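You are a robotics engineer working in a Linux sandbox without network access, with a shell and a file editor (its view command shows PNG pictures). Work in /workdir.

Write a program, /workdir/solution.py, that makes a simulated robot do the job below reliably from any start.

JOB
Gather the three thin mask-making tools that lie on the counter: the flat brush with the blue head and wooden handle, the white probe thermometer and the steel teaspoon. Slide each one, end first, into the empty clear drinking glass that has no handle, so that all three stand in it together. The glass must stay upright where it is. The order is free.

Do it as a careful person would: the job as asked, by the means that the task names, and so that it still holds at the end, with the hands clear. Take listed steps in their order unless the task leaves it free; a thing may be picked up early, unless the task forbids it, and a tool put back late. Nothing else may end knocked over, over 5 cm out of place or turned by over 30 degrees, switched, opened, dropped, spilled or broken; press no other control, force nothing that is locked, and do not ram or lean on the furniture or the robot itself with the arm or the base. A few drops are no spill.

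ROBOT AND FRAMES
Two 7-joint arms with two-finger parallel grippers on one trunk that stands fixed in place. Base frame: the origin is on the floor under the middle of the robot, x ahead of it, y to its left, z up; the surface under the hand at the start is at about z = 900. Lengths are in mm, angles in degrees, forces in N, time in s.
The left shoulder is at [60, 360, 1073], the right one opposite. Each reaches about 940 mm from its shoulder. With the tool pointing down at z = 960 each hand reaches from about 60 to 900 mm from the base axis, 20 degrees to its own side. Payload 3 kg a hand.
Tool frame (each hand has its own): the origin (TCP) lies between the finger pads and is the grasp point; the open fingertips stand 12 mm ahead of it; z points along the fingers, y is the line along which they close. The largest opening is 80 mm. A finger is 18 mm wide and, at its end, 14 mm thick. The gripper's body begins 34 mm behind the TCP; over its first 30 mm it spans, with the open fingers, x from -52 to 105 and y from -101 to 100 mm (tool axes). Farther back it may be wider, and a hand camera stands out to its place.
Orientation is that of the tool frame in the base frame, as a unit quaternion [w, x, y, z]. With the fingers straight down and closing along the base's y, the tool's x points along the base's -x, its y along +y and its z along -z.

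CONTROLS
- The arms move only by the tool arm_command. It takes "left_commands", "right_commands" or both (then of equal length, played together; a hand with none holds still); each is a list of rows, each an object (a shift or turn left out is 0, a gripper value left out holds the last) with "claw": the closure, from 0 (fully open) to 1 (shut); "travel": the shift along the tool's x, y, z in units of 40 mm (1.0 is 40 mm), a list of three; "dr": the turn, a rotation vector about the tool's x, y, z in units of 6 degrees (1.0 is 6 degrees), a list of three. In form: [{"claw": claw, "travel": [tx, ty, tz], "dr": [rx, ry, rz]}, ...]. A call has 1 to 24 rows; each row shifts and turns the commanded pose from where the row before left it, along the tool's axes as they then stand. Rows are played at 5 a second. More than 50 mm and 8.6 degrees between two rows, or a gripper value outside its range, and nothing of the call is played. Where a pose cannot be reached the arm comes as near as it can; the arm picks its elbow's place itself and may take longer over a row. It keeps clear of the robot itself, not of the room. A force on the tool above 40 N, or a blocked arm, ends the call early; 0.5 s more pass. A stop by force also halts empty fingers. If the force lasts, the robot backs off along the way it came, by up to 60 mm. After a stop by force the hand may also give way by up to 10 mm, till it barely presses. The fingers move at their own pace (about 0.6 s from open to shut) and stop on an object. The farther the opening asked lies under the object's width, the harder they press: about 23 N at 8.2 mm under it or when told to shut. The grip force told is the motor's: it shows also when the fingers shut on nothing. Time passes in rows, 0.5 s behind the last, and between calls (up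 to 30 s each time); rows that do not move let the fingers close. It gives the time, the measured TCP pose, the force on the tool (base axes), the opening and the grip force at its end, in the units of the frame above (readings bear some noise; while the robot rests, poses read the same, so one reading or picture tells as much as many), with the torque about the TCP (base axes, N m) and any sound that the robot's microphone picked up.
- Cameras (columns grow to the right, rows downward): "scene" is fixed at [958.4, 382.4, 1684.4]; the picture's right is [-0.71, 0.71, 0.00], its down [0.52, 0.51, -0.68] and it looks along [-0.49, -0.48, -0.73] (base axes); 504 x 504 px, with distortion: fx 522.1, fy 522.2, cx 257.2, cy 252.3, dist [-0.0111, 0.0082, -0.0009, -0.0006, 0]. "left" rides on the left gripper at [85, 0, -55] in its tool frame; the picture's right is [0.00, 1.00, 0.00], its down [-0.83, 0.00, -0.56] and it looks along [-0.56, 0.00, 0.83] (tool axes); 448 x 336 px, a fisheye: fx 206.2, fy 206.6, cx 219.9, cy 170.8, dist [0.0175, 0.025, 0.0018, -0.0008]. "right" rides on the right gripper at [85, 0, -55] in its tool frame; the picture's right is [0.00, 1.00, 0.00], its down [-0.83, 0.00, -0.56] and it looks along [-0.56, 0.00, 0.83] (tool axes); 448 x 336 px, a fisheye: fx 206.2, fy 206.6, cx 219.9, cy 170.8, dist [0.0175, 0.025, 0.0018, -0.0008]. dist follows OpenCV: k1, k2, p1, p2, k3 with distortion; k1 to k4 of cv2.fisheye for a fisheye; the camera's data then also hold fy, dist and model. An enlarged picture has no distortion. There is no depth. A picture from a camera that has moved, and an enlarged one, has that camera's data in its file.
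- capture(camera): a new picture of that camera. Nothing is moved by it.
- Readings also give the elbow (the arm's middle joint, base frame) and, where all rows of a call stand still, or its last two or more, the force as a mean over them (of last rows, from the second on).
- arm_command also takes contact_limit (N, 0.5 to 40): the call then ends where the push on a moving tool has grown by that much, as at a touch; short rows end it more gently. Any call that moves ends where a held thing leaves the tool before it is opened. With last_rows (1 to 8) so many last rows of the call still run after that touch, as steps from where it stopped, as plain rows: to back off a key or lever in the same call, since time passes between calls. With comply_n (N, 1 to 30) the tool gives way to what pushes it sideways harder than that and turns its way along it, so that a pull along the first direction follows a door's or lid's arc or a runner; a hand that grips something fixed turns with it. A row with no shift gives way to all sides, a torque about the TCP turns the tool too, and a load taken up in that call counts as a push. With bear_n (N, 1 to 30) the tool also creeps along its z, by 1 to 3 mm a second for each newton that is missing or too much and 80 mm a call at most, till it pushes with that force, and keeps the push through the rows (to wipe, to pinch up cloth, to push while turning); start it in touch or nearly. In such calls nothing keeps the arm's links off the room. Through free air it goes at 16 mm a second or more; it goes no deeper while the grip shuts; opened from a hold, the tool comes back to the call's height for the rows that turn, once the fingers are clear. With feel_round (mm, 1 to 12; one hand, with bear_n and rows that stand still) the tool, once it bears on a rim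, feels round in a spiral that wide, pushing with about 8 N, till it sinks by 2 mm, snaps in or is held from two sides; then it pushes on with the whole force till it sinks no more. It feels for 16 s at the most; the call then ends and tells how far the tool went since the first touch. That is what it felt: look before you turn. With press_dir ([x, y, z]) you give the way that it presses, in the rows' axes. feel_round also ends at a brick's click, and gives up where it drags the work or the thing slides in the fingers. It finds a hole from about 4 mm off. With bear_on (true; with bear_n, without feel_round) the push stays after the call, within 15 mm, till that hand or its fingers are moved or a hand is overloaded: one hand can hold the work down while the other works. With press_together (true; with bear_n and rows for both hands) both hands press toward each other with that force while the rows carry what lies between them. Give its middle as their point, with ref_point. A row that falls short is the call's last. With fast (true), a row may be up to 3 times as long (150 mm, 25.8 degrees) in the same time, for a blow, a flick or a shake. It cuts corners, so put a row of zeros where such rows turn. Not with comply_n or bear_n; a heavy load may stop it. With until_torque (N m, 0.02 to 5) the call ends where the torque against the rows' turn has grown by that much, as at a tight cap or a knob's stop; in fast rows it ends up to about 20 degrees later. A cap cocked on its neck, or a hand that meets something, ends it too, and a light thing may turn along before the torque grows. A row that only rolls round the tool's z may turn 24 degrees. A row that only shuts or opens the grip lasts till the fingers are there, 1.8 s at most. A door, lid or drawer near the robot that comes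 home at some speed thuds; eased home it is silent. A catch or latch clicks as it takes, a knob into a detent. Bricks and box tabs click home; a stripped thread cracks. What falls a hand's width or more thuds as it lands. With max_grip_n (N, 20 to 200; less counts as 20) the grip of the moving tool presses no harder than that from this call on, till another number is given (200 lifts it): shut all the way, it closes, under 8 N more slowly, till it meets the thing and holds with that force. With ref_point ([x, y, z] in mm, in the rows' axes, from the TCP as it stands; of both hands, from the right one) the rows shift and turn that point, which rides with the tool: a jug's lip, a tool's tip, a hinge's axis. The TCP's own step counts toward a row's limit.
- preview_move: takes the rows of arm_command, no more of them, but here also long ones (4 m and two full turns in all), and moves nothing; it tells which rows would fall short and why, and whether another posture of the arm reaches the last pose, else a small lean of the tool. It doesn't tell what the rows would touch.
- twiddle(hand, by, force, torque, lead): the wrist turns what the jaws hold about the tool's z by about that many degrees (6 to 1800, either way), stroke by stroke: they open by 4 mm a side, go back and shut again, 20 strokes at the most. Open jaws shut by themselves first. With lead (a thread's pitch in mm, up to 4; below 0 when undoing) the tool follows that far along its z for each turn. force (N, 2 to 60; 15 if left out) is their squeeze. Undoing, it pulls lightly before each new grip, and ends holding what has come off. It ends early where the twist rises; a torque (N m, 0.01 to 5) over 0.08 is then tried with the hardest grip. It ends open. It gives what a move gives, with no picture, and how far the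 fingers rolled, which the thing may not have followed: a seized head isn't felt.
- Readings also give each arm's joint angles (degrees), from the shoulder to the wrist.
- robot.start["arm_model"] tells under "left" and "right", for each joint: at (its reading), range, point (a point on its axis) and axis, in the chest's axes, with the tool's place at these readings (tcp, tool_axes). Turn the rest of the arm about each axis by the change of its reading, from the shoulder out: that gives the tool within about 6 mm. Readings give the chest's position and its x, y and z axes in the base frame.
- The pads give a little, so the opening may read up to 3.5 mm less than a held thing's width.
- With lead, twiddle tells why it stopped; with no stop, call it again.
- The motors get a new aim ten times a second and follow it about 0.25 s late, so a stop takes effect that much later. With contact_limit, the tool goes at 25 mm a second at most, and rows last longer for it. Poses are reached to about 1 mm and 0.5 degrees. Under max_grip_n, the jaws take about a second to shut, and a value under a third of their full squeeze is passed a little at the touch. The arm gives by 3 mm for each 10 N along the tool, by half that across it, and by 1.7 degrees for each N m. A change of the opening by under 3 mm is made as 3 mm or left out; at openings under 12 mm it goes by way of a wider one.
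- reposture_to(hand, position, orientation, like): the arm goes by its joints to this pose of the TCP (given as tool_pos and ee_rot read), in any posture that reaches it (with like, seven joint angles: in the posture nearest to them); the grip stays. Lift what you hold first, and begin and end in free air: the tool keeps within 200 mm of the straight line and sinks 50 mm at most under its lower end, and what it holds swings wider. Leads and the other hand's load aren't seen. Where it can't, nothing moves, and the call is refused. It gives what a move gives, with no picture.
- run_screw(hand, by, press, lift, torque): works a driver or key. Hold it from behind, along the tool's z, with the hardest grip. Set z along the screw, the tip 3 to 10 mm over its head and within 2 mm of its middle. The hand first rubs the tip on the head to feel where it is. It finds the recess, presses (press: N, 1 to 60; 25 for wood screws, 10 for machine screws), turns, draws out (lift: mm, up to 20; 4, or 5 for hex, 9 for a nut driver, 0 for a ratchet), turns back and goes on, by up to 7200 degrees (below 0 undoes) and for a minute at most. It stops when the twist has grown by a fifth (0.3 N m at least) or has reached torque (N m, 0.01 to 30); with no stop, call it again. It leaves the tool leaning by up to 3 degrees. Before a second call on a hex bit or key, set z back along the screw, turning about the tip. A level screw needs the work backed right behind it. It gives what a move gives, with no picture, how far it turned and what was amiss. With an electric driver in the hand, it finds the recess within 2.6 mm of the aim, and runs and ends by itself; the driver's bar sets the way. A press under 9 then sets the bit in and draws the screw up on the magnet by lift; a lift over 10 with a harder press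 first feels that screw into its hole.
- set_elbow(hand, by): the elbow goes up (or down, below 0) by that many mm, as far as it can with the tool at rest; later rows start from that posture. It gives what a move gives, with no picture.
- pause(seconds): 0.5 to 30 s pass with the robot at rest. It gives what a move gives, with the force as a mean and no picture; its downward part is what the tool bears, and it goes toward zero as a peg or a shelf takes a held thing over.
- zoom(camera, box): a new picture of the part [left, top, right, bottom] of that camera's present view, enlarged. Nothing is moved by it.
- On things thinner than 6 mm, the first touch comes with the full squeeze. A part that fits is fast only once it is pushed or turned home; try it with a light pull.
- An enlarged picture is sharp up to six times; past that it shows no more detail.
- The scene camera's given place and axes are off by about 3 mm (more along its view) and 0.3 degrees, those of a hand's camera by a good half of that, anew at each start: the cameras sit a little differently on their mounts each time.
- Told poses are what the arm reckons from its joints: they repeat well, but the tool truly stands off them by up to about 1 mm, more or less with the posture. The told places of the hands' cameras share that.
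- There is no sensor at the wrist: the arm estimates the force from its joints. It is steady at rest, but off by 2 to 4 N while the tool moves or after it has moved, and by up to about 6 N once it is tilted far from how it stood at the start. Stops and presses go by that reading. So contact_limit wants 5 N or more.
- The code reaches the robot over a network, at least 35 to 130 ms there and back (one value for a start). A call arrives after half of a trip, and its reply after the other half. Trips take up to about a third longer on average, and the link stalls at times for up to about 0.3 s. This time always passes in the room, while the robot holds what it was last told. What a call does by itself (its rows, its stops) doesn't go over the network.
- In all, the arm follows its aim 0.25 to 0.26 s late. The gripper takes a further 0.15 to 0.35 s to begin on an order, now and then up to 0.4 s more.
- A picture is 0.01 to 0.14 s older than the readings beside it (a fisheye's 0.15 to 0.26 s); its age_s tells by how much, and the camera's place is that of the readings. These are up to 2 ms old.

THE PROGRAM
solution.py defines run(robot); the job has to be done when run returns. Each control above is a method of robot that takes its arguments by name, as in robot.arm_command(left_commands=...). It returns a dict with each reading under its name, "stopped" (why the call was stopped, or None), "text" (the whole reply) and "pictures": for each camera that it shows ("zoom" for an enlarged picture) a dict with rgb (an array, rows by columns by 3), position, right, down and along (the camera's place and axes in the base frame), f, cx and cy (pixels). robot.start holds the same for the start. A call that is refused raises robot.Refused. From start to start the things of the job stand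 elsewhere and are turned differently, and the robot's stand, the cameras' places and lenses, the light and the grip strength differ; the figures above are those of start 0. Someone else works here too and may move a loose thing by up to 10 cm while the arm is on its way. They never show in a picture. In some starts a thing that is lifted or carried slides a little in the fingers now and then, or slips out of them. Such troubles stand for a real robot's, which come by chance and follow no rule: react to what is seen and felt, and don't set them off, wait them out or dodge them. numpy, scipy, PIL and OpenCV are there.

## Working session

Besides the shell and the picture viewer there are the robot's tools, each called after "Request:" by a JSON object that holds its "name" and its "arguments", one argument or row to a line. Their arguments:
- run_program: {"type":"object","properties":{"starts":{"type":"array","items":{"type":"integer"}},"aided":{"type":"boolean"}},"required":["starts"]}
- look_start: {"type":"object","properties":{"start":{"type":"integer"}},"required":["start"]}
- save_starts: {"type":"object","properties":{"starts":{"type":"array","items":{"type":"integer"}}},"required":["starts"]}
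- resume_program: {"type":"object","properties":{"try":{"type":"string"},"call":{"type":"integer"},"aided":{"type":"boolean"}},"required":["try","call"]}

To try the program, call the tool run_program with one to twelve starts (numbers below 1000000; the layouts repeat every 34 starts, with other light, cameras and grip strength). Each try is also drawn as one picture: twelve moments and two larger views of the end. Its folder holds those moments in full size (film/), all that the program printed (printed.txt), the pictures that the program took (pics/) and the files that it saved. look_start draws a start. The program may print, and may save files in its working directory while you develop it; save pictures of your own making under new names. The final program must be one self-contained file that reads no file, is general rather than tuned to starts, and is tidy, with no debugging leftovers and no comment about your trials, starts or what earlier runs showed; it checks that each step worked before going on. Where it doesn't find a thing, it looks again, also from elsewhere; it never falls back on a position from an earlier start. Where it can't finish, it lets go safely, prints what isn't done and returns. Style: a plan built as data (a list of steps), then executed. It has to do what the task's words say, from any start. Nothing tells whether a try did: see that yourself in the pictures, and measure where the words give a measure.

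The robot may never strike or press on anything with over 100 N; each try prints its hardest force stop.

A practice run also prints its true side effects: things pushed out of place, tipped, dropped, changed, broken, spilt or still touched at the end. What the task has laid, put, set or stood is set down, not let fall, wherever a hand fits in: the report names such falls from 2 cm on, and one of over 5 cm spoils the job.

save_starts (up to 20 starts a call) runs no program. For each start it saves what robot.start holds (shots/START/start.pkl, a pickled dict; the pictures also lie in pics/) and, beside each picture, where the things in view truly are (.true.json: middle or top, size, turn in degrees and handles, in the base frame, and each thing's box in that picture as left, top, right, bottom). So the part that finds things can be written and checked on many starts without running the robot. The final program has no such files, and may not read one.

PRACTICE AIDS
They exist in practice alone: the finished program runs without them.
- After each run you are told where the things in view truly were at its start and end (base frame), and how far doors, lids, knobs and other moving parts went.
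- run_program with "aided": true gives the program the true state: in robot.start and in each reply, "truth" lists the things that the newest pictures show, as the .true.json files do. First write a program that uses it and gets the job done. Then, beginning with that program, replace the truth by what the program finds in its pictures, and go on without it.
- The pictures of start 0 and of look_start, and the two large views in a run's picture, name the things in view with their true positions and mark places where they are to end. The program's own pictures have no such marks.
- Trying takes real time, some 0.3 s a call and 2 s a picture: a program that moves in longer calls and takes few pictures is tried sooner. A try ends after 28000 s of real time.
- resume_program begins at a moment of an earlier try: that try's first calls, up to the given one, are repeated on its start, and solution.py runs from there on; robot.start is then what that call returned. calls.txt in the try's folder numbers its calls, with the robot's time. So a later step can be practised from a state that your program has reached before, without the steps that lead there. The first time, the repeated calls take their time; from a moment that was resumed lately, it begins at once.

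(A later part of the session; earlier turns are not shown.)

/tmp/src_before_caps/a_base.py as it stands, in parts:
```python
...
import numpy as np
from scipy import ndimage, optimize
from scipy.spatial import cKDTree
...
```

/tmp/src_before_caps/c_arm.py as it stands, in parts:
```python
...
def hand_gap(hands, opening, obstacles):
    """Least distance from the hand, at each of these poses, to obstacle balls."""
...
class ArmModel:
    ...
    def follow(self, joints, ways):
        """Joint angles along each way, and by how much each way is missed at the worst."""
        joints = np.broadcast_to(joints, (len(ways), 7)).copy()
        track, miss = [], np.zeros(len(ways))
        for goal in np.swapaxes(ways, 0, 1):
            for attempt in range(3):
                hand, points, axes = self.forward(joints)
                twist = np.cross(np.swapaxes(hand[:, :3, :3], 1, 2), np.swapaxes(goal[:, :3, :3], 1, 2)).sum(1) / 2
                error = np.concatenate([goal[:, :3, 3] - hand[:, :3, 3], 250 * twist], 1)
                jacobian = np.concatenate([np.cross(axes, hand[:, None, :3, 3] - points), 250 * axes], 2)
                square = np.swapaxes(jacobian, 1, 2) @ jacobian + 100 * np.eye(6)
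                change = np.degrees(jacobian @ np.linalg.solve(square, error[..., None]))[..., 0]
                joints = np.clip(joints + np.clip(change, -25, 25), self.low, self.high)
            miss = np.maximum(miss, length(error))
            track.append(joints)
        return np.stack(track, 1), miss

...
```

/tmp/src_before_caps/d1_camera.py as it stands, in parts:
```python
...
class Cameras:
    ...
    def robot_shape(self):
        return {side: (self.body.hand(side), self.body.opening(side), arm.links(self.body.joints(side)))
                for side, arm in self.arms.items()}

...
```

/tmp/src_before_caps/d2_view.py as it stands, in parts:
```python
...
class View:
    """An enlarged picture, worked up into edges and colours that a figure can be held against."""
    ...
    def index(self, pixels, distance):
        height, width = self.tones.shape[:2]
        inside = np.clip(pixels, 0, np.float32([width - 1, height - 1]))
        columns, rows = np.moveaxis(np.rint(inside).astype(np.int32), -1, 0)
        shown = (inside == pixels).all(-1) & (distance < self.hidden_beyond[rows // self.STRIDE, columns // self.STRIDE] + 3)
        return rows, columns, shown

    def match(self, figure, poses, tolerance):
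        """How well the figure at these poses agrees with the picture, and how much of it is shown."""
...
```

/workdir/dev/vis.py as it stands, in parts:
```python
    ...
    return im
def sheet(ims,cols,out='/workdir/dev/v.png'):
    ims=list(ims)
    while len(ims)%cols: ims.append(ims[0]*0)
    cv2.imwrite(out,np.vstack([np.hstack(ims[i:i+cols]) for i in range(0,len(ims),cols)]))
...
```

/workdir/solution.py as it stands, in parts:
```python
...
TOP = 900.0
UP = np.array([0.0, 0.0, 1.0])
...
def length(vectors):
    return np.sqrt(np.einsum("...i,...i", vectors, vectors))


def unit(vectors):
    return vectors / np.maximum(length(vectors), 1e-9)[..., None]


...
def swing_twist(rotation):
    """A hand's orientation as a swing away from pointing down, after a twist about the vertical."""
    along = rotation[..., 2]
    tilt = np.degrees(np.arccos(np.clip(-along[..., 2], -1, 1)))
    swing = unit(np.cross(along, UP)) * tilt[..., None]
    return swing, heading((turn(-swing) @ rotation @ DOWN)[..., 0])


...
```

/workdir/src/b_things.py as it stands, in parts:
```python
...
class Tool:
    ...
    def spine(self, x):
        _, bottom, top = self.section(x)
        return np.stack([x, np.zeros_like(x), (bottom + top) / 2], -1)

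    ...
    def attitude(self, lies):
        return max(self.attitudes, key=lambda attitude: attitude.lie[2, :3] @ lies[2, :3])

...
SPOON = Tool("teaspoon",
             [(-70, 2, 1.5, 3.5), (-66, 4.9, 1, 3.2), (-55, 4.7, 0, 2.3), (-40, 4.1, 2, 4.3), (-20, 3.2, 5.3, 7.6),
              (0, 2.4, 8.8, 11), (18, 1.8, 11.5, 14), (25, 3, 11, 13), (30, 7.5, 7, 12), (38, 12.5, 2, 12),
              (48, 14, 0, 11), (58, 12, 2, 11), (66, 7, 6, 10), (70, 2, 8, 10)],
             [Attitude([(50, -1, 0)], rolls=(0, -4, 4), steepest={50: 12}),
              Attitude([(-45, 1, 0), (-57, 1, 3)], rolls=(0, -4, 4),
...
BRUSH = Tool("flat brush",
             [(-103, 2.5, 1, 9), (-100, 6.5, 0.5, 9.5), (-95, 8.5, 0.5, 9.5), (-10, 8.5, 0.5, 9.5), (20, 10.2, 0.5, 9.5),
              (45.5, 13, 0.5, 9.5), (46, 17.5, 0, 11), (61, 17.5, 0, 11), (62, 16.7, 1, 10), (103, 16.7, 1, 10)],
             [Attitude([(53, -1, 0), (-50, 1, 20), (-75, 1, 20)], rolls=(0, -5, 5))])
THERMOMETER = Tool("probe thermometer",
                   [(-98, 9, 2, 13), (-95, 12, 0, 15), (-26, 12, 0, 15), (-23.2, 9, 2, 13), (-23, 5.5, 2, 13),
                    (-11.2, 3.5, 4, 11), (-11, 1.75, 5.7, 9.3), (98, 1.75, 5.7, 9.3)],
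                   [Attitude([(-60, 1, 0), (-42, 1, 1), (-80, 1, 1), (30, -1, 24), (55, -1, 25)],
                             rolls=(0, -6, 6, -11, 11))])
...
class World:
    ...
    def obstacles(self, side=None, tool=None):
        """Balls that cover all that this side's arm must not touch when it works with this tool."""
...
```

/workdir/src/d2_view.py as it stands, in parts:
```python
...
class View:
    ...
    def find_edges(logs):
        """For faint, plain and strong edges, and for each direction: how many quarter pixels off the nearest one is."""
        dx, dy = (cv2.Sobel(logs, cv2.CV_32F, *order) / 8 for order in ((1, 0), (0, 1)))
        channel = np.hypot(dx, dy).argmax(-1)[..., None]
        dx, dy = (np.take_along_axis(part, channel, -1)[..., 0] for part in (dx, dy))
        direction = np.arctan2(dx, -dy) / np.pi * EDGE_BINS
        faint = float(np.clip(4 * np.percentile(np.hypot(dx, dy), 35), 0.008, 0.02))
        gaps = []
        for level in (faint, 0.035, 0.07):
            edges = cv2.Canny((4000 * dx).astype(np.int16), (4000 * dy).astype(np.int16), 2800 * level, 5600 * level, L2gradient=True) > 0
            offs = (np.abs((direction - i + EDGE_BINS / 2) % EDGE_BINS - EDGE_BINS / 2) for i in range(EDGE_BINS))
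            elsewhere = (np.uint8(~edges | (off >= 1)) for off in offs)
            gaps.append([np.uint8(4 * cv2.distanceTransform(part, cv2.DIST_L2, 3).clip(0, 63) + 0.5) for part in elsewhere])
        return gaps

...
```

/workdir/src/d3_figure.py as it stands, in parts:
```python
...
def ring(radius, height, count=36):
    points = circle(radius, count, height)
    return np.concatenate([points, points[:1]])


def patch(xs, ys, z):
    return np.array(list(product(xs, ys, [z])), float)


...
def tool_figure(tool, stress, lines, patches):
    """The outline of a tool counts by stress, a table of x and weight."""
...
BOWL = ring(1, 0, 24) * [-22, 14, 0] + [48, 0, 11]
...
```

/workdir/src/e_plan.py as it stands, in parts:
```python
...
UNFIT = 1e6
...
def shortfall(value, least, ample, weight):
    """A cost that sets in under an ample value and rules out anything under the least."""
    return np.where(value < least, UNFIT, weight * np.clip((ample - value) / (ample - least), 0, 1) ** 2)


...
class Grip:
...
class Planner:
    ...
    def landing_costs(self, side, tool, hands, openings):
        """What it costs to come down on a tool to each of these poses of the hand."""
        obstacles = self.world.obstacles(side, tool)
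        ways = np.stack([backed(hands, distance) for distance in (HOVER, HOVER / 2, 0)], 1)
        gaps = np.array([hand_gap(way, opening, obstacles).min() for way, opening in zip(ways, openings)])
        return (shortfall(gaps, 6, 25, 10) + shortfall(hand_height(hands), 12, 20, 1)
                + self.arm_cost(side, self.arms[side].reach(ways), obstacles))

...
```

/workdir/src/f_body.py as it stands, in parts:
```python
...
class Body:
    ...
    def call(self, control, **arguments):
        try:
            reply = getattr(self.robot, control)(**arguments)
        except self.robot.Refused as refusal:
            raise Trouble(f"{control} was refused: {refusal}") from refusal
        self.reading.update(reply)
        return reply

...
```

```bash
cd /workdir; cat src/d3_figure.py src/d4_find.py
```

```text
# ---------------------------------------------------------------- what the things look like

def ring(radius, height, count=36):
    points = circle(radius, count, height)
    return np.concatenate([points, points[:1]])


def patch(xs, ys, z):
    return np.array(list(product(xs, ys, [z])), float)


class Figure:
    """A body along an axis, with lines drawn on it and patches of colour.

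    The body's sections have middles and two half axes each; roundness 1 makes them ellipses, 0 rectangles.
    Lines come with their weights (below 0 where no edge should run), and patches as a colour, points and their share in the whole match.
    """

    def __init__(self, axis, middles, half_axes, roundness, weights, lines=(), patches=()):
        self.axis, self.middles, self.half_axes, self.roundness = np.array(axis, float), middles, half_axes, roundness
        self.drawn = np.concatenate([line for line, _ in lines] + [np.zeros((0, 3))])
        self.patches = patches
        runs = [np.broadcast_to(weights, len(middles))] * 2 + [np.full(len(line), weight) for line, weight in lines]
        ends = np.cumsum([len(run) for run in runs]) - 1
        first = np.setdiff1d(np.arange(ends[-1]), ends)
        self.links, self.weights = (first, first + 1), np.concatenate(runs)[first]
        face_on = self.nodes(1e4 * unit(np.cross(self.axis, half_axes[0, len(middles) // 2]))[None])[0]
        self.lengths = length(face_on[first + 1] - face_on[first])

    def nodes(self, eyes):
        """The outline as seen from these places, then the drawn lines."""
        across = np.cross(self.axis, eyes)
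        reach = np.einsum("ni,aki->nak", unit(across), self.half_axes)
        size = (np.abs(reach) ** (1 + self.roundness)).sum(1, keepdims=True) ** (1 / (1 + self.roundness)) + 1e-6
        offsets = np.einsum("nak,aki->nki", np.sign(reach) * (np.abs(reach) / size) ** self.roundness, self.half_axes)
        drawn = np.broadcast_to(self.drawn, (len(eyes),) + self.drawn.shape)
        return np.concatenate([self.middles + offsets, self.middles - offsets, drawn], 1)


def tool_figure(tool, stress, lines, patches):
    """The outline of a tool counts by stress, a table of x and weight."""
    x, width, bottom, top = tool.sections.T
    profile = np.stack([x, width, (top - bottom) / 2, (top + bottom) / 2], -1)
    caps = profile[[0, -1]] * [1, 0, 0, 1]
    x, width, thickness, height = resampled([caps[0], *profile, caps[1]], 5.5).T
    half_axes = np.array([np.outer(width, [0, 1, 0]), np.outer(thickness, UP)])
    return Figure((1, 0, 0), np.stack([x, 0 * x, height], -1), half_axes, 0.55, np.interp(x, *zip(*stress)),
                  [(resampled(line, 5.5), weight) for line, weight in lines], patches)


def vessel_figure(foot, mouth, weight, lines, patches=()):
    """An upright round vessel; foot and mouth are a radius and a height each."""
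    radii, heights = np.linspace(foot, mouth, 10).T
    half_axes = np.array([np.outer(radii, axis) for axis in np.eye(3)[:2]])
    return Figure(UP, np.outer(heights, UP), half_axes, 1, weight, lines, patches)


BOWL = ring(1, 0, 24) * [-22, 14, 0] + [48, 0, 11]
FIGURES = {
    SPOON.name: tool_figure(SPOON, [(-65, 1.5), (-30, 1), (22, 1), (28, 0.4)], [(BOWL, 1.3), ([(-105, 0, 2), (-77, 0, 2)], -3)], [
        ("glint", np.concatenate([(BOWL[::2] - BOWL.mean(0)) * size + BOWL.mean(0) - 2 * UP for size in (0.4, 0.8)]), 0.2),
        ("glint", BOWL[3:-3] + 6 * unit(BOWL[3:-3] - BOWL.mean(0)) - 2 * UP, -0.12),
        ("steel", np.concatenate([patch((36, 60), (-5, 5), 7), patch((44, 52), (-9, -3, 3, 9), 7)]), 0.08),
        ("steel", np.concatenate([SPOON.spine(np.linspace(-64, -10, 6)) + [0, y, 0] for y in (-2.5, 2.5)]), 0.12)]),
    BRUSH.name: tool_figure(BRUSH, [(0, 1)], [([(46, -13, 7), (46, 13, 7)], 1.5)], [
        ("blue", patch((51, 65, 80, 97), (-12, 0, 12), 6), 0.25),
        ("wood", np.concatenate([patch(np.linspace(-85, 40, 10), (-4, 4), 5), patch([-100], [0], 5)]), 0.25)]),
    THERMOMETER.name: tool_figure(THERMOMETER, [(0, 1)], [([(-23, -6, 9), (-23, 6, 9)], 1.5), ([(105, 0, 7), (133, 0, 7)], -2)], [
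        ("red", patch((-20, -17, -14), (-1.5, 1.5), 8), 0.18),
        ("cream", patch((-91, -83, -75, -38, -30), (-6, 0, 6), 8), 0.17),
        ("display", patch((-68, -57, -46), (-3, 3), 15), 0.04)])}
GLASS_FIGURE = vessel_figure((34.5, 4), (38.8, 90), 0.35, [(ring(RIM_RADIUS, RIM_HEIGHT), 1)])
JUG_FIGURE = vessel_figure((53, 45), (63, 218), 0.6, [(ring(63, 220), 1)],
                           [("yellow", circle(30, 8, 70), 0.3), ("black", circle(35, 8, 18), 0.1)])
HANDLE_FIGURE = vessel_figure((53, 45), (63, 218), 0, [(JUG_HANDLE + [0, y, 0], 1) for y in (-5, 5)])
LID_FIGURE = vessel_figure((17, 25), (17, 44), 0.3, [(ring(68, 15), 1)],
                           [("black", np.concatenate([circle(52, 12, 17), circle(25, 6, 22)]), 0.5)])


def agreement(views, figure, poses, tolerance):
    """How well the figure at each pose agrees with all views, and how much of it they show, in whole views."""
    total = np.zeros((2, len(poses)))
    for view, first in product(views, range(0, len(poses), 1000)):
        total[:, first:first + 1000] += view.match(figure, poses[first:first + 1000], tolerance)
    return total


def support(views, figure, poses, tolerance):
    """Evidence for each pose: what is shown and agrees counts for it, what is shown and does not, against."""
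    agreed, shown = agreement(views, figure, poses, tolerance)
    return agreed - 0.15 * shown


def quality(views, figure, at, tolerance=4):
    """From 0 to 1: how well the views bear out one pose."""
    agreed, shown = agreement(views, figure, at[None], tolerance)[:, 0]
    return agreed / max(shown, 0.6)


def climb(score, start, spread, tolerances):
    """The parameters near start that score best, found with ever smaller tolerances."""
    draws = np.random.default_rng(0)
    best, scatter = np.array(start, float), np.diag(np.square(spread, dtype=float))
    for tolerance in tolerances:
        tries = np.vstack([best, draws.multivariate_normal(best, scatter, 40 * len(best))])
        elite = tries[np.argsort(-score(tries, tolerance))[:4 * len(best)]]
        best, scatter = elite[:len(best)].mean(0), 0.3 * scatter + 0.9 * np.cov(elite.T)
    return best


def peaks(values, places, count, apart):
    """The places with the highest values, no two nearer than apart."""
    values, found = values.astype(float), []
    while len(found) < count and values.max() > -np.inf:
        found.append(places[values.argmax()])
        values[length(places - found[-1]) < apart] = -np.inf
    return found


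def fit(views, figure, posed, candidates, spread, doubt=lambda parameters: 0, keep=3):
    """The figure's best pose. Posed makes poses of parameters, and doubt tells how unlikely those are."""
    def score(parameters, tolerance):
        return support(views, figure, posed(parameters), tolerance) - doubt(parameters)

    starts = peaks(score(candidates, 9), candidates / spread, keep, 3)
    ends = np.array([climb(score, start * spread, spread, (9, 6, 6, 4, 4, 3, 3)) for start in starts])
    return posed(ends)[score(ends, 4).argmax()]

# ---------------------------------------------------------------- finding things

# The most telling part of each tool: its colour, its x, its size, and how many likely spots are tried.
MARKS = {SPOON.name: ("lone glint", 48, 32, 16), BRUSH.name: ("blue", 75, 9, 8), THERMOMETER.name: ("red", -17, 9, 8)}


def on_counter(parameters):
    """Poses on the counter for rows of x, y and, if given, a turn."""
    x, y, *yaw = parameters.T
    return pose(about("z", yaw[0] if yaw else 0), np.stack([x, y, np.full_like(x, TOP)], -1))


def spots_round(centre, reach, step):
    return combinations(*(np.arange(middle - half, middle + half + 1, step) for middle, half in zip(centre, reach)))


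def find_round(views, figure, centre, reach):
    """The pose of a round thing that stands within reach of the centre."""
    return fit(views, figure, on_counter, spots_round(centre, reach, 9), (4, 4), keep=3 if max(reach) > 20 else 1)


def find_kitchenware(views, centre, reach):
    """Balls that cover the blender's jug and its lid, where they are seen."""
    lid, jug = (find_round(views, figure, centre, reach) for figure in (LID_FIGURE, JUG_FIGURE))
    turns = jug @ pose(about("z", np.arange(0, 360, 3.0)))
    jug = turns[support(views, HANDLE_FIGURE, turns, 6).argmax()]
    return np.concatenate([NOTHING] + [balls(place(at, cover[:, :3]), cover[:, 3]) for at, figure, cover
                                       in ((lid, LID_FIGURE, LID_BALLS), (jug, JUG_FIGURE, JUG_BALLS))
                                       if quality(views, figure, at) > 0.2])


def mark_of(tool, lies):
    return place(lies, np.array([[MARKS[tool.name][1], 0, 0]]))[0, :2]


def find_lying(views, tool, attitude, spots, expected=None):
    """The pose of a lying tool: its most telling part is sought among the spots, then the way that it points."""
    colour, x, size, count = MARKS[tool.name]
    strength, sightings = np.zeros((2, len(spots)))
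    for view in views:
        rows, columns, shown = view.locate(np.insert(spots, 2, TOP + 8, 1))
        strength += shown * view.spots(colour, size)[rows, columns]
        sightings += shown
    marks = peaks(strength / (1 + sightings), spots, count, 14)
    candidates = [(*spot, yaw) for spot in marks for yaw in range(0, 360, 4)]
    if expected is not None:
        candidates.append((*mark_of(tool, expected), heading(expected[:3, 0])))
    return fit(views, FIGURES[tool.name], lambda rows: on_counter(rows) @ shifted(attitude.lie, (-x, 0, 0)),
               np.array(candidates), (4, 4, 3), keep=6)


def find_between_fingers(views, grip, lies):
    """The pose of a tool that the open fingers stand round, if it has hardly moved."""
    pivot = pose(position=(grip.x, 0, 0))
    level = lies @ np.linalg.inv(grip.attitude.lie)

    def posed(rows):
        return level @ pivot @ shifted(on_counter(rows), -TOP * UP) @ np.linalg.inv(pivot) @ grip.attitude.lie

    candidates = combinations(range(-24, 25, 6), range(-16, 17, 4), range(-15, 16, 3))
    return fit(views, FIGURES[grip.tool.name], posed, candidates, (3, 2, 2),
               lambda rows: 0.03 * np.log1p(((rows / (5, 3, 3)) ** 2).sum(1)))


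def find_standing(views, tool, glass, end, last=None):
    """The pose of a tool that stands in the glass on this end, by where its axis meets the floor and the mouth."""
    def posed(rows):
        foot = np.insert(rows[:, :2], 2, GLASS_FLOOR + 1 + rows[:, 5], 1)
        axis = unit(np.insert(rows[:, 2:4], 2, GLASS_HEIGHT, 1) - foot)
        lean = turn(unit(np.cross(UP, axis)) * np.degrees(np.arccos(axis[:, 2:])))
        rotation = lean @ about("z", rows[:, 4]) @ about("y", 90 * end)
        return pose(rotation, glass + foot - rotation @ np.array([end * tool.half, 0, 6]))

    def doubt(rows):
        outside = np.maximum(length(rows[:, :2]) - 30, 0) + np.maximum(length(rows[:, 2:4]) - 35, 0)
        swung = 0 if last is None else length(posed(rows)[:, :3, 0] - last[:3, 0])
        return 0.01 * outside ** 2 + 0.001 * rows[:, 5] ** 2 + 0.05 * np.log1p((swung / 0.35) ** 2)

    feet = np.concatenate([circle(0, 1), circle(14, 6), circle(27, 13)])[:, :2]
    mouths = np.concatenate([circle(10, 6), circle(22, 16), circle(31, 30)])[:, :2]
    candidates = np.array([(*foot, *mouth, spin, 0) for foot, mouth, spin in product(feet, mouths, (0, 120, 240))])
    return fit(views, FIGURES[tool.name], posed, candidates, (5, 5, 3, 3, 35, 2), doubt, keep=5)


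def find_held(views, grip, hand):
    """The pose of a tool in the fingers: it may have slid or swung between the pads, but little else."""
    loose = 7 if grip.tool is SPOON else 2
    usual = np.array([10, 1.5, 5, loose, 12, loose])

    def posed(rows):
        return hand @ pose(turn(rows[:, 3:]), rows[:, :3]) @ np.linalg.inv(grip.hand)

    candidates = combinations(range(-28, 29, 7), [0], (-7, 0, 7), [0], range(-45, 46, 3), [0])
    return fit(views, FIGURES[grip.tool.name], posed, candidates, (3, 1, 2, loose / 2, 2, loose / 2),
               lambda rows: 0.03 * np.log1p(((rows / usual) ** 2).sum(1)) + 0.01 * (rows[:, 1] / usual[1]) ** 2)


def seen_as(views, colour, points):
    """Of each point: in how many views it has this colour, thin lines aside, and in how many it is shown."""
    counts = np.zeros((2,) + points.shape[:-1])
    for view in views:
        rows, columns, shown = view.locate(points)
        has = cv2.morphologyEx((view.amount(colour) > 0.5).astype(np.uint8), cv2.MORPH_OPEN, np.ones((3, 3)))
        counts += shown & (cv2.morphologyEx(has, cv2.MORPH_CLOSE, view.square(7))[rows, columns] > 0), shown
    return counts


def apart(rows, others, distance):
    """Those rows that lie farther than this from all the others, seen from above."""
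    return rows[cKDTree(others[:, :2]).query(rows[:, :2])[0] > distance]


def find_edge(views):
    """The x of the counter's front edge."""
    xs = np.arange(400, 700, 3.0)
    pale, shown = seen_as(views, "pale", combinations(xs, range(-450, 451, 25), [TOP]).reshape(len(xs), -1, 3)).sum(-1)
    return xs[np.cumsum(shown - 2 * pale).argmax()] + 7


def find_clutter(views, edge):
    """Balls that cover whatever stands on the counter: it fills the room that no view shows the bare counter through."""
    step = 20.0
    axes = np.arange(edge + 25, edge + 520, step), np.arange(-700, 701, step), TOP + np.arange(step / 3, 220, step)
    points = combinations(*axes).reshape(*map(len, axes), 3)
    bare, shown = seen_as(views, "counter", points)
    filled = np.logical_and.accumulate(bare == 0, -1) & (shown[..., :1] > 0)
    surface = filled & ~ndimage.binary_erosion(filled, border_value=1)
    return balls(points[surface], 0.7 * step)
```

```bash
cd /workdir; sed -i 's/^from scipy import ndimage, optimize/from scipy import ndimage/' src/a_base.py; sed -i 's/for attempt in range(3)/for _ in range(3)/' src/c_arm.py; grep -n '.\{121,\}' src/*.py | cut -c5-
```

```text
b_things.py:66:             [(-103, 2.5, 1, 9), (-100, 6.5, 0.5, 9.5), (-95, 8.5, 0.5, 9.5), (-10, 8.5, 0.5, 9.5), (20, 10.2, 0.5, 9.5),
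c_arm.py:27:        local = np.einsum("ni,nij->nj", obstacles[ball, :3].astype(np.float32) - flat[which, :3, 3], flat[which, :3, :3])
d1_camera.py:54:        return View(camera, self.body.call("zoom", camera=camera, box=box)["pictures"]["zoom"], self.robot_shape(), centre)
d2_view.py:46:            depth = np.where((along > 0) & (offset @ offset - along ** 2 < radius ** 2), np.minimum(depth, along), depth)
d2_view.py:78:            edges = cv2.Canny((4000 * dx).astype(np.int16), (4000 * dy).astype(np.int16), 2800 * level, 5600 * level, L2gradient=True) > 0
d2_view.py:81:            gaps.append([np.uint8(4 * cv2.distanceTransform(part, cv2.DIST_L2, 3).clip(0, 63) + 0.5) for part in elsewhere])
d2_view.py:130:        shown = (inside == pixels).all(-1) & (distance < self.hidden_beyond[rows // self.STRIDE, columns // self.STRIDE] + 3)
d3_figure.py:17:    Lines come with their weights (below 0 where no edge should run), and patches as a colour, points and their share in the whole match.
d3_figure.py:61:    SPOON.name: tool_figure(SPOON, [(-65, 1.5), (-30, 1), (22, 1), (28, 0.4)], [(BOWL, 1.3), ([(-105, 0, 2), (-77, 0, 2)], -3)], [
d3_figure.py:62:        ("glint", np.concatenate([(BOWL[::2] - BOWL.mean(0)) * size + BOWL.mean(0) - 2 * UP for size in (0.4, 0.8)]), 0.2),
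d3_figure.py:69:    THERMOMETER.name: tool_figure(THERMOMETER, [(0, 1)], [([(-23, -6, 9), (-23, 6, 9)], 1.5), ([(105, 0, 7), (133, 0, 7)], -2)], [
d4_find.py:122:    """Balls that cover whatever stands on the counter: it fills the room that no view shows the bare counter through."""
d5_eyes.py:28:        """Place the glass by all cameras, trusting the hands' most, and note how far each is off. Tells if it is seen."""
d5_eyes.py:139:        """See how a tool stands in the glass. A faint sighting counts only if it was put there and does not lie nearby."""
e_plan.py:56:        yield Grip(side, tool, attitude, x, end, np.linalg.inv(attitude.lie) @ hand, cost + abs(slant) / 12 + abs(roll) / 2)
e_plan.py:60:    """Poses of a hand, in a lying tool's axes, whose shut fingers press on it with their ends or with an edge across it."""
e_plan.py:183:                shoulder = min((arm.shoulder for arm in self.arms.values()), key=lambda point: length(point - lies[:3, 3]))
e_plan.py:205:        gap = np.minimum(hand_gap(ways[:, :-1:2], grip.width, obstacles).min(1), hand_gap(away, grip.opening, obstacles).min(1))
e_plan.py:262:            own = (self.landing_costs(side, tool, hands, np.zeros(len(hands))) + length(swing_twist(hands[:, :3, :3])[0]) / 12
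e_plan.py:317:            return shortfall((gaps - wanted).min(1), -0.65 * ample, 0, 10) + UNFIT * (gaps.min(1) < min(3, gaps_at_ends.min() - 1))
f_body.py:59:            self.call("reposture_to", hand=side, position=goal[:3, 3].tolist(), orientation=[w, x, y, z], like=joints.tolist())
g_job.py:5:LOOKOUTS = [((450, 260, 1350), (860, 260, TOP)), ((520, 560, 1350), (860, 400, TOP)), ((530, 220, 1310), (900, 200, TOP))]
```

```bash
cd /workdir; cat > dev/ed.py <<'E'
def edit(p,*pairs):
    p='/workdir/src/'+p; s=open(p).read()
    for a,b in pairs:
        assert s.count(a)==1,(p,a,s.count(a))
        s=s.replace(a,b)
    open(p,'w').write(s)
def cut(p,a,b,new):
    p='/workdir/src/'+p; s=open(p).read(); i=s.index(a); j=s.index(b,i); open(p,'w').write(s[:i]+new+s[j:])
E
cd dev; python3 - <<'E'
from ed import *
edit('b_things.py',(""" (-10, 8.5, 0.5, 9.5), (20, 10.2, 0.5, 9.5),
              (45.5, 13, 0.5, 9.5), (46, 17.5, 0, 11), (61, 17.5, 0, 11), (62, 16.7, 1, 10), (103, 16.7, 1, 10)],""",""" (-10, 8.5, 0.5, 9.5),
              (20, 10.2, 0.5, 9.5), (45.5, 13, 0.5, 9.5), (46, 17.5, 0, 11), (61, 17.5, 0, 11), (62, 16.7, 1, 10),
              (103, 16.7, 1, 10)],"""))
edit('c_arm.py',("""        local = np.einsum("ni,nij->nj", obstacles[ball, :3].astype(np.float32) - flat[which, :3, 3], flat[which, :3, :3])""","""        offsets = obstacles[ball, :3].astype(np.float32) - flat[which, :3, 3]
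        local = np.einsum("ni,nij->nj", offsets, flat[which, :3, :3])"""))
edit('d1_camera.py',("""        return View(camera, self.body.call("zoom", camera=camera, box=box)["pictures"]["zoom"], self.robot_shape(), centre)""","""        picture = self.body.call("zoom", camera=camera, box=box)["pictures"]["zoom"]
        return View(camera, picture, self.robot_shape(), centre)"""))
edit('d2_view.py',("""            depth = np.where((along > 0) & (offset @ offset - along ** 2 < radius ** 2), np.minimum(depth, along), depth)""","""            hits = (along > 0) & (offset @ offset - along ** 2 < radius ** 2)
            depth = np.where(hits, np.minimum(depth, along), depth)"""),
 ("""        gaps = []
""","""        slopes, gaps = [(4000 * part).astype(np.int16) for part in (dx, dy)], []
"""),("cv2.Canny((4000 * dx).astype(np.int16), (4000 * dy).astype(np.int16), ","cv2.Canny(*slopes, "),
 ("""            elsewhere = (np.uint8(~edges | (off >= 1)) for off in offs)
            gaps.append([np.uint8(4 * cv2.distanceTransform(part, cv2.DIST_L2, 3).clip(0, 63) + 0.5) for part in elsewhere])""","""            distances = (cv2.distanceTransform(np.uint8(~edges | (off >= 1)), cv2.DIST_L2, 3) for off in offs)
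            gaps.append([np.uint8(4 * distance.clip(0, 63) + 0.5) for distance in distances])"""),
 ("""        shown = (inside == pixels).all(-1) & (distance < self.hidden_beyond[rows // self.STRIDE, columns // self.STRIDE] + 3)
        return rows, columns, shown""","""        unhidden = distance < self.hidden_beyond[rows // self.STRIDE, columns // self.STRIDE] + 3
        return rows, columns, (inside == pixels).all(-1) & unhidden"""))
edit('d3_figure.py',("and patches as a colour, points and their share in the whole match.","and patches as a colour, points and their\n    share in the whole match."))
cut('d3_figure.py',"BOWL = ring(","GLASS_FIGURE =",'''BOWL = ring(1, 0, 24) * [-22, 14, 0] + [48, 0, 11]
HOLLOW = np.concatenate([(BOWL[::2] - BOWL.mean(0)) * size + BOWL.mean(0) - 2 * UP for size in (0.4, 0.8)])
FIGURES = {
    SPOON.name: tool_figure(
        SPOON, [(-65, 1.5), (-30, 1), (22, 1), (28, 0.4)], [(BOWL, 1.3), ([(-105, 0, 2), (-77, 0, 2)], -3)],
        [("glint", HOLLOW, 0.2),
         ("glint", BOWL[3:-3] + 6 * unit(BOWL[3:-3] - BOWL.mean(0)) - 2 * UP, -0.12),
         ("steel", np.concatenate([patch((36, 60), (-5, 5), 7), patch((44, 52), (-9, -3, 3, 9), 7)]), 0.08),
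         ("steel", np.concatenate([SPOON.spine(np.linspace(-64, -10, 6)) + [0, y, 0] for y in (-2.5, 2.5)]), 0.12)]),
    BRUSH.name: tool_figure(
        BRUSH, [(0, 1)], [([(46, -13, 7), (46, 13, 7)], 1.5)],
        [("blue", patch((51, 65, 80, 97), (-12, 0, 12), 6), 0.25),
         ("wood", np.concatenate([patch(np.linspace(-85, 40, 10), (-4, 4), 5), patch([-100], [0], 5)]), 0.25)]),
    THERMOMETER.name: tool_figure(
        THERMOMETER, [(0, 1)], [([(-23, -6, 9), (-23, 6, 9)], 1.5), ([(105, 0, 7), (133, 0, 7)], -2)],
        [("red", patch((-20, -17, -14), (-1.5, 1.5), 8), 0.18),
         ("cream", patch((-91, -83, -75, -38, -30), (-6, 0, 6), 8), 0.17),
         ("display", patch((-68, -57, -46), (-3, 3), 15), 0.04)])}
''')
edit('d4_find.py',("Balls that cover whatever stands on the counter: it fills the room that no view shows the bare counter through.","Balls that cover whatever stands on the counter: the room that no view shows the bare counter through."))
edit('d5_eyes.py',("Place the glass by all cameras, trusting the hands' most, and note how far each is off. Tells if it is seen.","Place the glass by all cameras, the hands' above all, and note each one's error. Tells if it is seen."),
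 ("A faint sighting counts only if it was put there and does not lie nearby.","A faint sighting counts if it was put there and does not lie nearby."))
edit('e_plan.py',("""        yield Grip(side, tool, attitude, x, end, np.linalg.inv(attitude.lie) @ hand, cost + abs(slant) / 12 + abs(roll) / 2)""","""        yield Grip(side, tool, attitude, x, end, np.linalg.inv(attitude.lie) @ hand,
                   cost + abs(slant) / 12 + abs(roll) / 2)"""),
 ("whose shut fingers press on it with their ends or with an edge across it.","whose shut fingers press on it with their ends or an edge of them."),
 ("""                shoulder = min((arm.shoulder for arm in self.arms.values()), key=lambda point: length(point - lies[:3, 3]))""","""                shoulder = min(self.arms.values(), key=lambda arm: length(arm.shoulder - lies[:3, 3])).shoulder"""),
 ("""grip.width, obstacles).min(1), hand_gap(away,""","""grip.width, obstacles).min(1),
                         hand_gap(away,"""),
 ("""            own = (self.landing_costs(side, tool, hands, np.zeros(len(hands))) + length(swing_twist(hands[:, :3, :3])[0]) / 12
                   + UNFIT * (hands[:, 0, 3] < self.world.edge + 25))""","""            own = (self.landing_costs(side, tool, hands, np.zeros(len(hands)))
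                   + length(swing_twist(hands[:, :3, :3])[0]) / 12 + UNFIT * (hands[:, 0, 3] < self.world.edge + 25))"""),
 ("""            return shortfall((gaps - wanted).min(1), -0.65 * ample, 0, 10) + UNFIT * (gaps.min(1) < min(3, gaps_at_ends.min() - 1))""","""            touches = gaps.min(1) < min(3, gaps_at_ends.min() - 1)
            return shortfall((gaps - wanted).min(1), -0.65 * ample, 0, 10) + UNFIT * touches"""))
edit('f_body.py',("""orientation=[w, x, y, z], like=""","""orientation=[w, x, y, z],
                      like="""))
edit('g_job.py',("""(860, 400, TOP)), ((530""","""(860, 400, TOP)),
            ((530"""))
E
cd ..; grep -c '.\{121,\}' src/*.py | grep -v ':0'; sh dev/mk.sh final; python3 -c "
import sys; sys.path.insert(0,'.'); import solution; print('ok')"; rm -rf __pycache__; cp solution.py dev/final_v1.py; md5sum solution.py
```

```text
ok
743b81a72b859d0af2d47665c66bd6e7  solution.py
```

Request:
{"name": "run_program", "arguments": {
  "starts": [65,66,67,68,69,70]
}}

```text
start 65: the program ran to its end; ended at 358 s after 146 calls; force stops 0; side effects: none; picture: runs/037_start65/film.png
truly, at the start (base frame, mm): flat brush middle [809.0, -154.0, 906.0], turned 136.0 degrees; tumbler middle [856.0, 13.0, 946.0], turned -118.0 degrees; probe thermometer middle [685.0, -491.0, 907.0], turned -173.0 degrees; teaspoon middle [776.0, 285.0, 907.0], turned 76.0 degrees
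truly, at the end (base frame, mm): flat brush middle [890.0, 13.0, 1000.0], turned 21.0 degrees; tumbler middle [856.0, 13.0, 946.0], turned -118.0 degrees; probe thermometer middle [874.0, 16.0, 996.0], turned -169.0 degrees; teaspoon middle [863.0, 25.0, 969.0], turned 23.0 degrees
truly, parts that move: blender speed dial turns from 0 (shut) to 100 (open) degrees: 0 at the start, 0 to 0 on the way, 0 at the end; blender drive coupling turns from 0 (shut) to 360 (open) degrees: -0 at the start, -0 to -0 on the way, -0 at the end; inner ring knob turns from 0 (shut) to 150 (open) degrees: 0 at the start, 0 to 0 on the way, 0 at the end; right cupboard door turns from 0 (shut) to 108 (open) degrees: 0 at the start, 0 to 0 on the way, 0 at the end; outer ring knob turns from 0 (shut) to 150 (open) degrees: 0 at the start, 0 to 0 on the way, 0 at the end
Done: all three tools stand in the glass.

start 66: the program ran to its end; ended at 340 s after 135 calls; force stops 0; side effects: none; picture: runs/037_start66/film.png
truly, at the start (base frame, mm): flat brush middle [629.0, -124.0, 906.0], turned 107.0 degrees; tumbler middle [793.0, -92.0, 946.0], turned -85.0 degrees; probe thermometer middle [705.0, -450.0, 907.0], turned 119.0 degrees; teaspoon middle [649.0, 264.0, 907.0], turned -104.0 degrees; blender lid middle [855.0, 200.0, 922.0], turned -90.0 degrees
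truly, at the end (base frame, mm): flat brush middle [767.0, -69.0, 997.0], turned 127.0 degrees; tumbler middle [793.0, -92.0, 946.0], turned -85.0 degrees; probe thermometer middle [795.0, -123.0, 988.0], turned 82.0 degrees; teaspoon middle [803.0, -82.0, 969.0], turned 5.0 degrees
truly, parts that move: left cupboard door turns from 0 (shut) to 108 (open) degrees: 0 at the start, 0 to 0 on the way, 0 at the end; blender speed dial turns from 0 (shut) to 100 (open) degrees: 0 at the start, 0 to 0 on the way, 0 at the end; inner ring knob turns from 0 (shut) to 150 (open) degrees: 0 at the start, 0 to 0 on the way, 0 at the end; right cupboard door turns from 0 (shut) to 108 (open) degrees: 0 at the start, 0 to 0 on the way, 0 at the end; outer ring knob turns from 0 (shut) to 150 (open) degrees: 0 at the start, 0 to 0 on the way, 0 at the end
Done: all three tools stand in the glass.

start 67: the program ran to its end; ended at 372 s after 137 calls; force stops 0; side effects: none; picture: runs/037_start67/film.png
truly, at the start (base frame, mm): flat brush middle [723.0, -4.0, 906.0], turned -178.0 degrees; tumbler middle [614.0, 101.0, 946.0], turned 49.0 degrees; probe thermometer middle [687.0, -406.0, 907.0], turned -15.0 degrees; teaspoon middle [623.0, 417.0, 907.0], turned -128.0 degrees
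truly, at the end (base frame, mm): flat brush middle [645.0, 88.0, 996.0], turned -15.0 degrees; tumbler middle [614.0, 101.0, 946.0], turned 49.0 degrees; probe thermometer middle [591.0, 78.0, 990.0], turned 60.0 degrees; teaspoon middle [622.0, 124.0, 971.0], turned 75.0 degrees
truly, parts that move: left cupboard door turns from 0 (shut) to 108 (open) degrees: 0 at the start, 0 to 0 on the way, 0 at the end; inner ring knob turns from 0 (shut) to 150 (open) degrees: 0 at the start, 0 to 0 on the way, 0 at the end; right cupboard door turns from 0 (shut) to 108 (open) degrees: 0 at the start, 0 to 0 on the way, 0 at the end; outer ring knob turns from 0 (shut) to 150 (open) degrees: 0 at the start, 0 to 0 on the way, 0 at the end
Done: all three tools stand in the glass.

start 68: the program ran to its end; ended at 334 s after 125 calls; force stops 0; side effects: none; picture: runs/037_start68/film.png
truly, at the start (base frame, mm): flat brush middle [616.0, -39.0, 906.0], turned -168.0 degrees; tumbler middle [790.0, -89.0, 946.0], turned 34.0 degrees; probe thermometer middle [618.0, -365.0, 907.0], turned -28.0 degrees; teaspoon middle [607.0, 169.0, 907.0], turned 11.0 degrees
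truly, at the end (base frame, mm): flat brush middle [825.0, -94.0, 999.0], turned 10.0 degrees; tumbler middle [790.0, -89.0, 946.0], turned 34.0 degrees; probe thermometer middle [765.0, -110.0, 990.0], turned 62.0 degrees; teaspoon middle [797.0, -81.0, 969.0], turned 19.0 degrees
truly, parts that move: inner ring knob turns from 0 (shut) to 150 (open) degrees: 0 at the start, 0 to 0 on the way, 0 at the end; blender speed dial turns from 0 (shut) to 100 (open) degrees: 0 at the start, 0 to 0 on the way, 0 at the end; right cupboard door turns from 0 (shut) to 108 (open) degrees: 0 at the start, 0 to 0 on the way, 0 at the end
Done: all three tools stand in the glass.

start 69: the program ran to its end; ended at 342 s after 135 calls; force stops 0; side effects: none; picture: runs/037_start69/film.png
truly, at the start (base frame, mm): flat brush middle [672.0, -5.0, 906.0], turned 75.0 degrees; tumbler middle [835.0, 110.0, 946.0], turned 88.0 degrees; probe thermometer middle [622.0, -225.0, 907.0], turned -22.0 degrees; teaspoon middle [583.0, 443.0, 907.0], turned -5.0 degrees; blender jug middle [961.0, -117.0, 1011.0], turned -15.0 degrees
truly, at the end (base frame, mm): flat brush middle [869.0, 110.0, 998.0], turned -15.0 degrees; tumbler middle [835.0, 110.0, 946.0], turned 88.0 degrees; probe thermometer middle [806.0, 124.0, 991.0], turned -50.0 degrees; teaspoon middle [842.0, 100.0, 969.0], turned -27.0 degrees
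truly, parts that move: left cupboard door turns from 0 (shut) to 108 (open) degrees: 0 at the start, 0 to 0 on the way, 0 at the end; blender speed dial turns from 0 (shut) to 100 (open) degrees: 0 at the start, 0 to 0 on the way, 0 at the end; blender drive coupling turns from 0 (shut) to 360 (open) degrees: -0 at the start, -0 to -0 on the way, -0 at the end; inner ring knob turns from 0 (shut) to 150 (open) degrees: 0 at the start, 0 to 0 on the way, 0 at the end; right cupboard door turns from 0 (shut) to 108 (open) degrees: 0 at the start, 0 to 0 on the way, 0 at the end
Done: all three tools stand in the glass.

start 70: the program ran to its end; ended at 332 s after 125 calls; force stops 0; side effects: none; picture: runs/037_start70/film.png
truly, at the start (base frame, mm): flat brush middle [639.0, -158.0, 906.0], turned -6.0 degrees; tumbler middle [626.0, -11.0, 946.0], turned -35.0 degrees; probe thermometer middle [635.0, -309.0, 907.0], turned -96.0 degrees; teaspoon middle [594.0, 353.0, 907.0], turned -16.0 degrees
truly, at the end (base frame, mm): flat brush middle [613.0, 20.0, 996.0], turned 106.0 degrees; tumbler middle [626.0, -11.0, 946.0], turned -35.0 degrees; probe thermometer middle [641.0, -40.0, 990.0], turned 94.0 degrees; teaspoon middle [646.0, 2.0, 971.0], turned -25.0 degrees
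truly, parts that move: left cupboard door turns from 0 (shut) to 108 (open) degrees: 0 at the start, 0 to 0 on the way, 0 at the end; inner ring knob turns from 0 (shut) to 150 (open) degrees: 0 at the start, 0 to 0 on the way, 0 at the end; right cupboard door turns from 0 (shut) to 108 (open) degrees: 0 at the start, 0 to 0 on the way, 0 at the end
Done: all three tools stand in the glass.
```

```bash
cd /workdir; cat > dev/ends.py <<'E'
import sys,glob,cv2,numpy as np
ims=[]
for r in sorted(sum((glob.glob(f'/workdir/runs/{a}_start*') for a in sys.argv[1:]),[]),key=lambda x:int(x.split('start')[1])):
    im=cv2.imread(r+'/film.png'); h,w=im.shape[:2]; im=cv2.resize(im[600:,120:520],(300,300),interpolation=cv2.INTER_AREA); cv2.putText(im,r.split('start')[1],(4,20),0,0.7,(0,0,255),2); ims.append(im)
while len(ims)%6: ims.append(ims[0]*0)
cv2.imwrite('/workdir/dev/v.png',np.vstack([np.hstack(ims[i:i+6]) for i in range(0,len(ims),6)]))
E
cat > dev/last.py <<'E'
# the last enlarged pictures that the program took of the glass (unmarked)
import sys,glob,cv2,numpy as np
cols=[]
for r in sorted(sum((glob.glob(f'/workdir/runs/{a}_start*') for a in sys.argv[1:]),[]),key=lambda x:int(x.split('start')[1])):
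    fs=sorted(glob.glob(r+'/pics/*_zoom.png'),key=lambda f:int(f.split('/')[-1].split('_')[0]))[-2:]
    im=np.vstack([cv2.resize(cv2.imread(f),(220,220),interpolation=cv2.INTER_AREA) for f in fs]); cv2.putText(im,r.split('start')[1],(4,20),0,0.7,(0,0,255),2); cols.append(im)
while len(cols)%6: cols.append(cols[0]*0)
cv2.imwrite('/workdir/dev/v.png',np.vstack([np.hstack(cols[i:i+6]) for i in range(0,len(cols),6)]))
E
python3 dev/last.py 037
```

```text
(no output)
```

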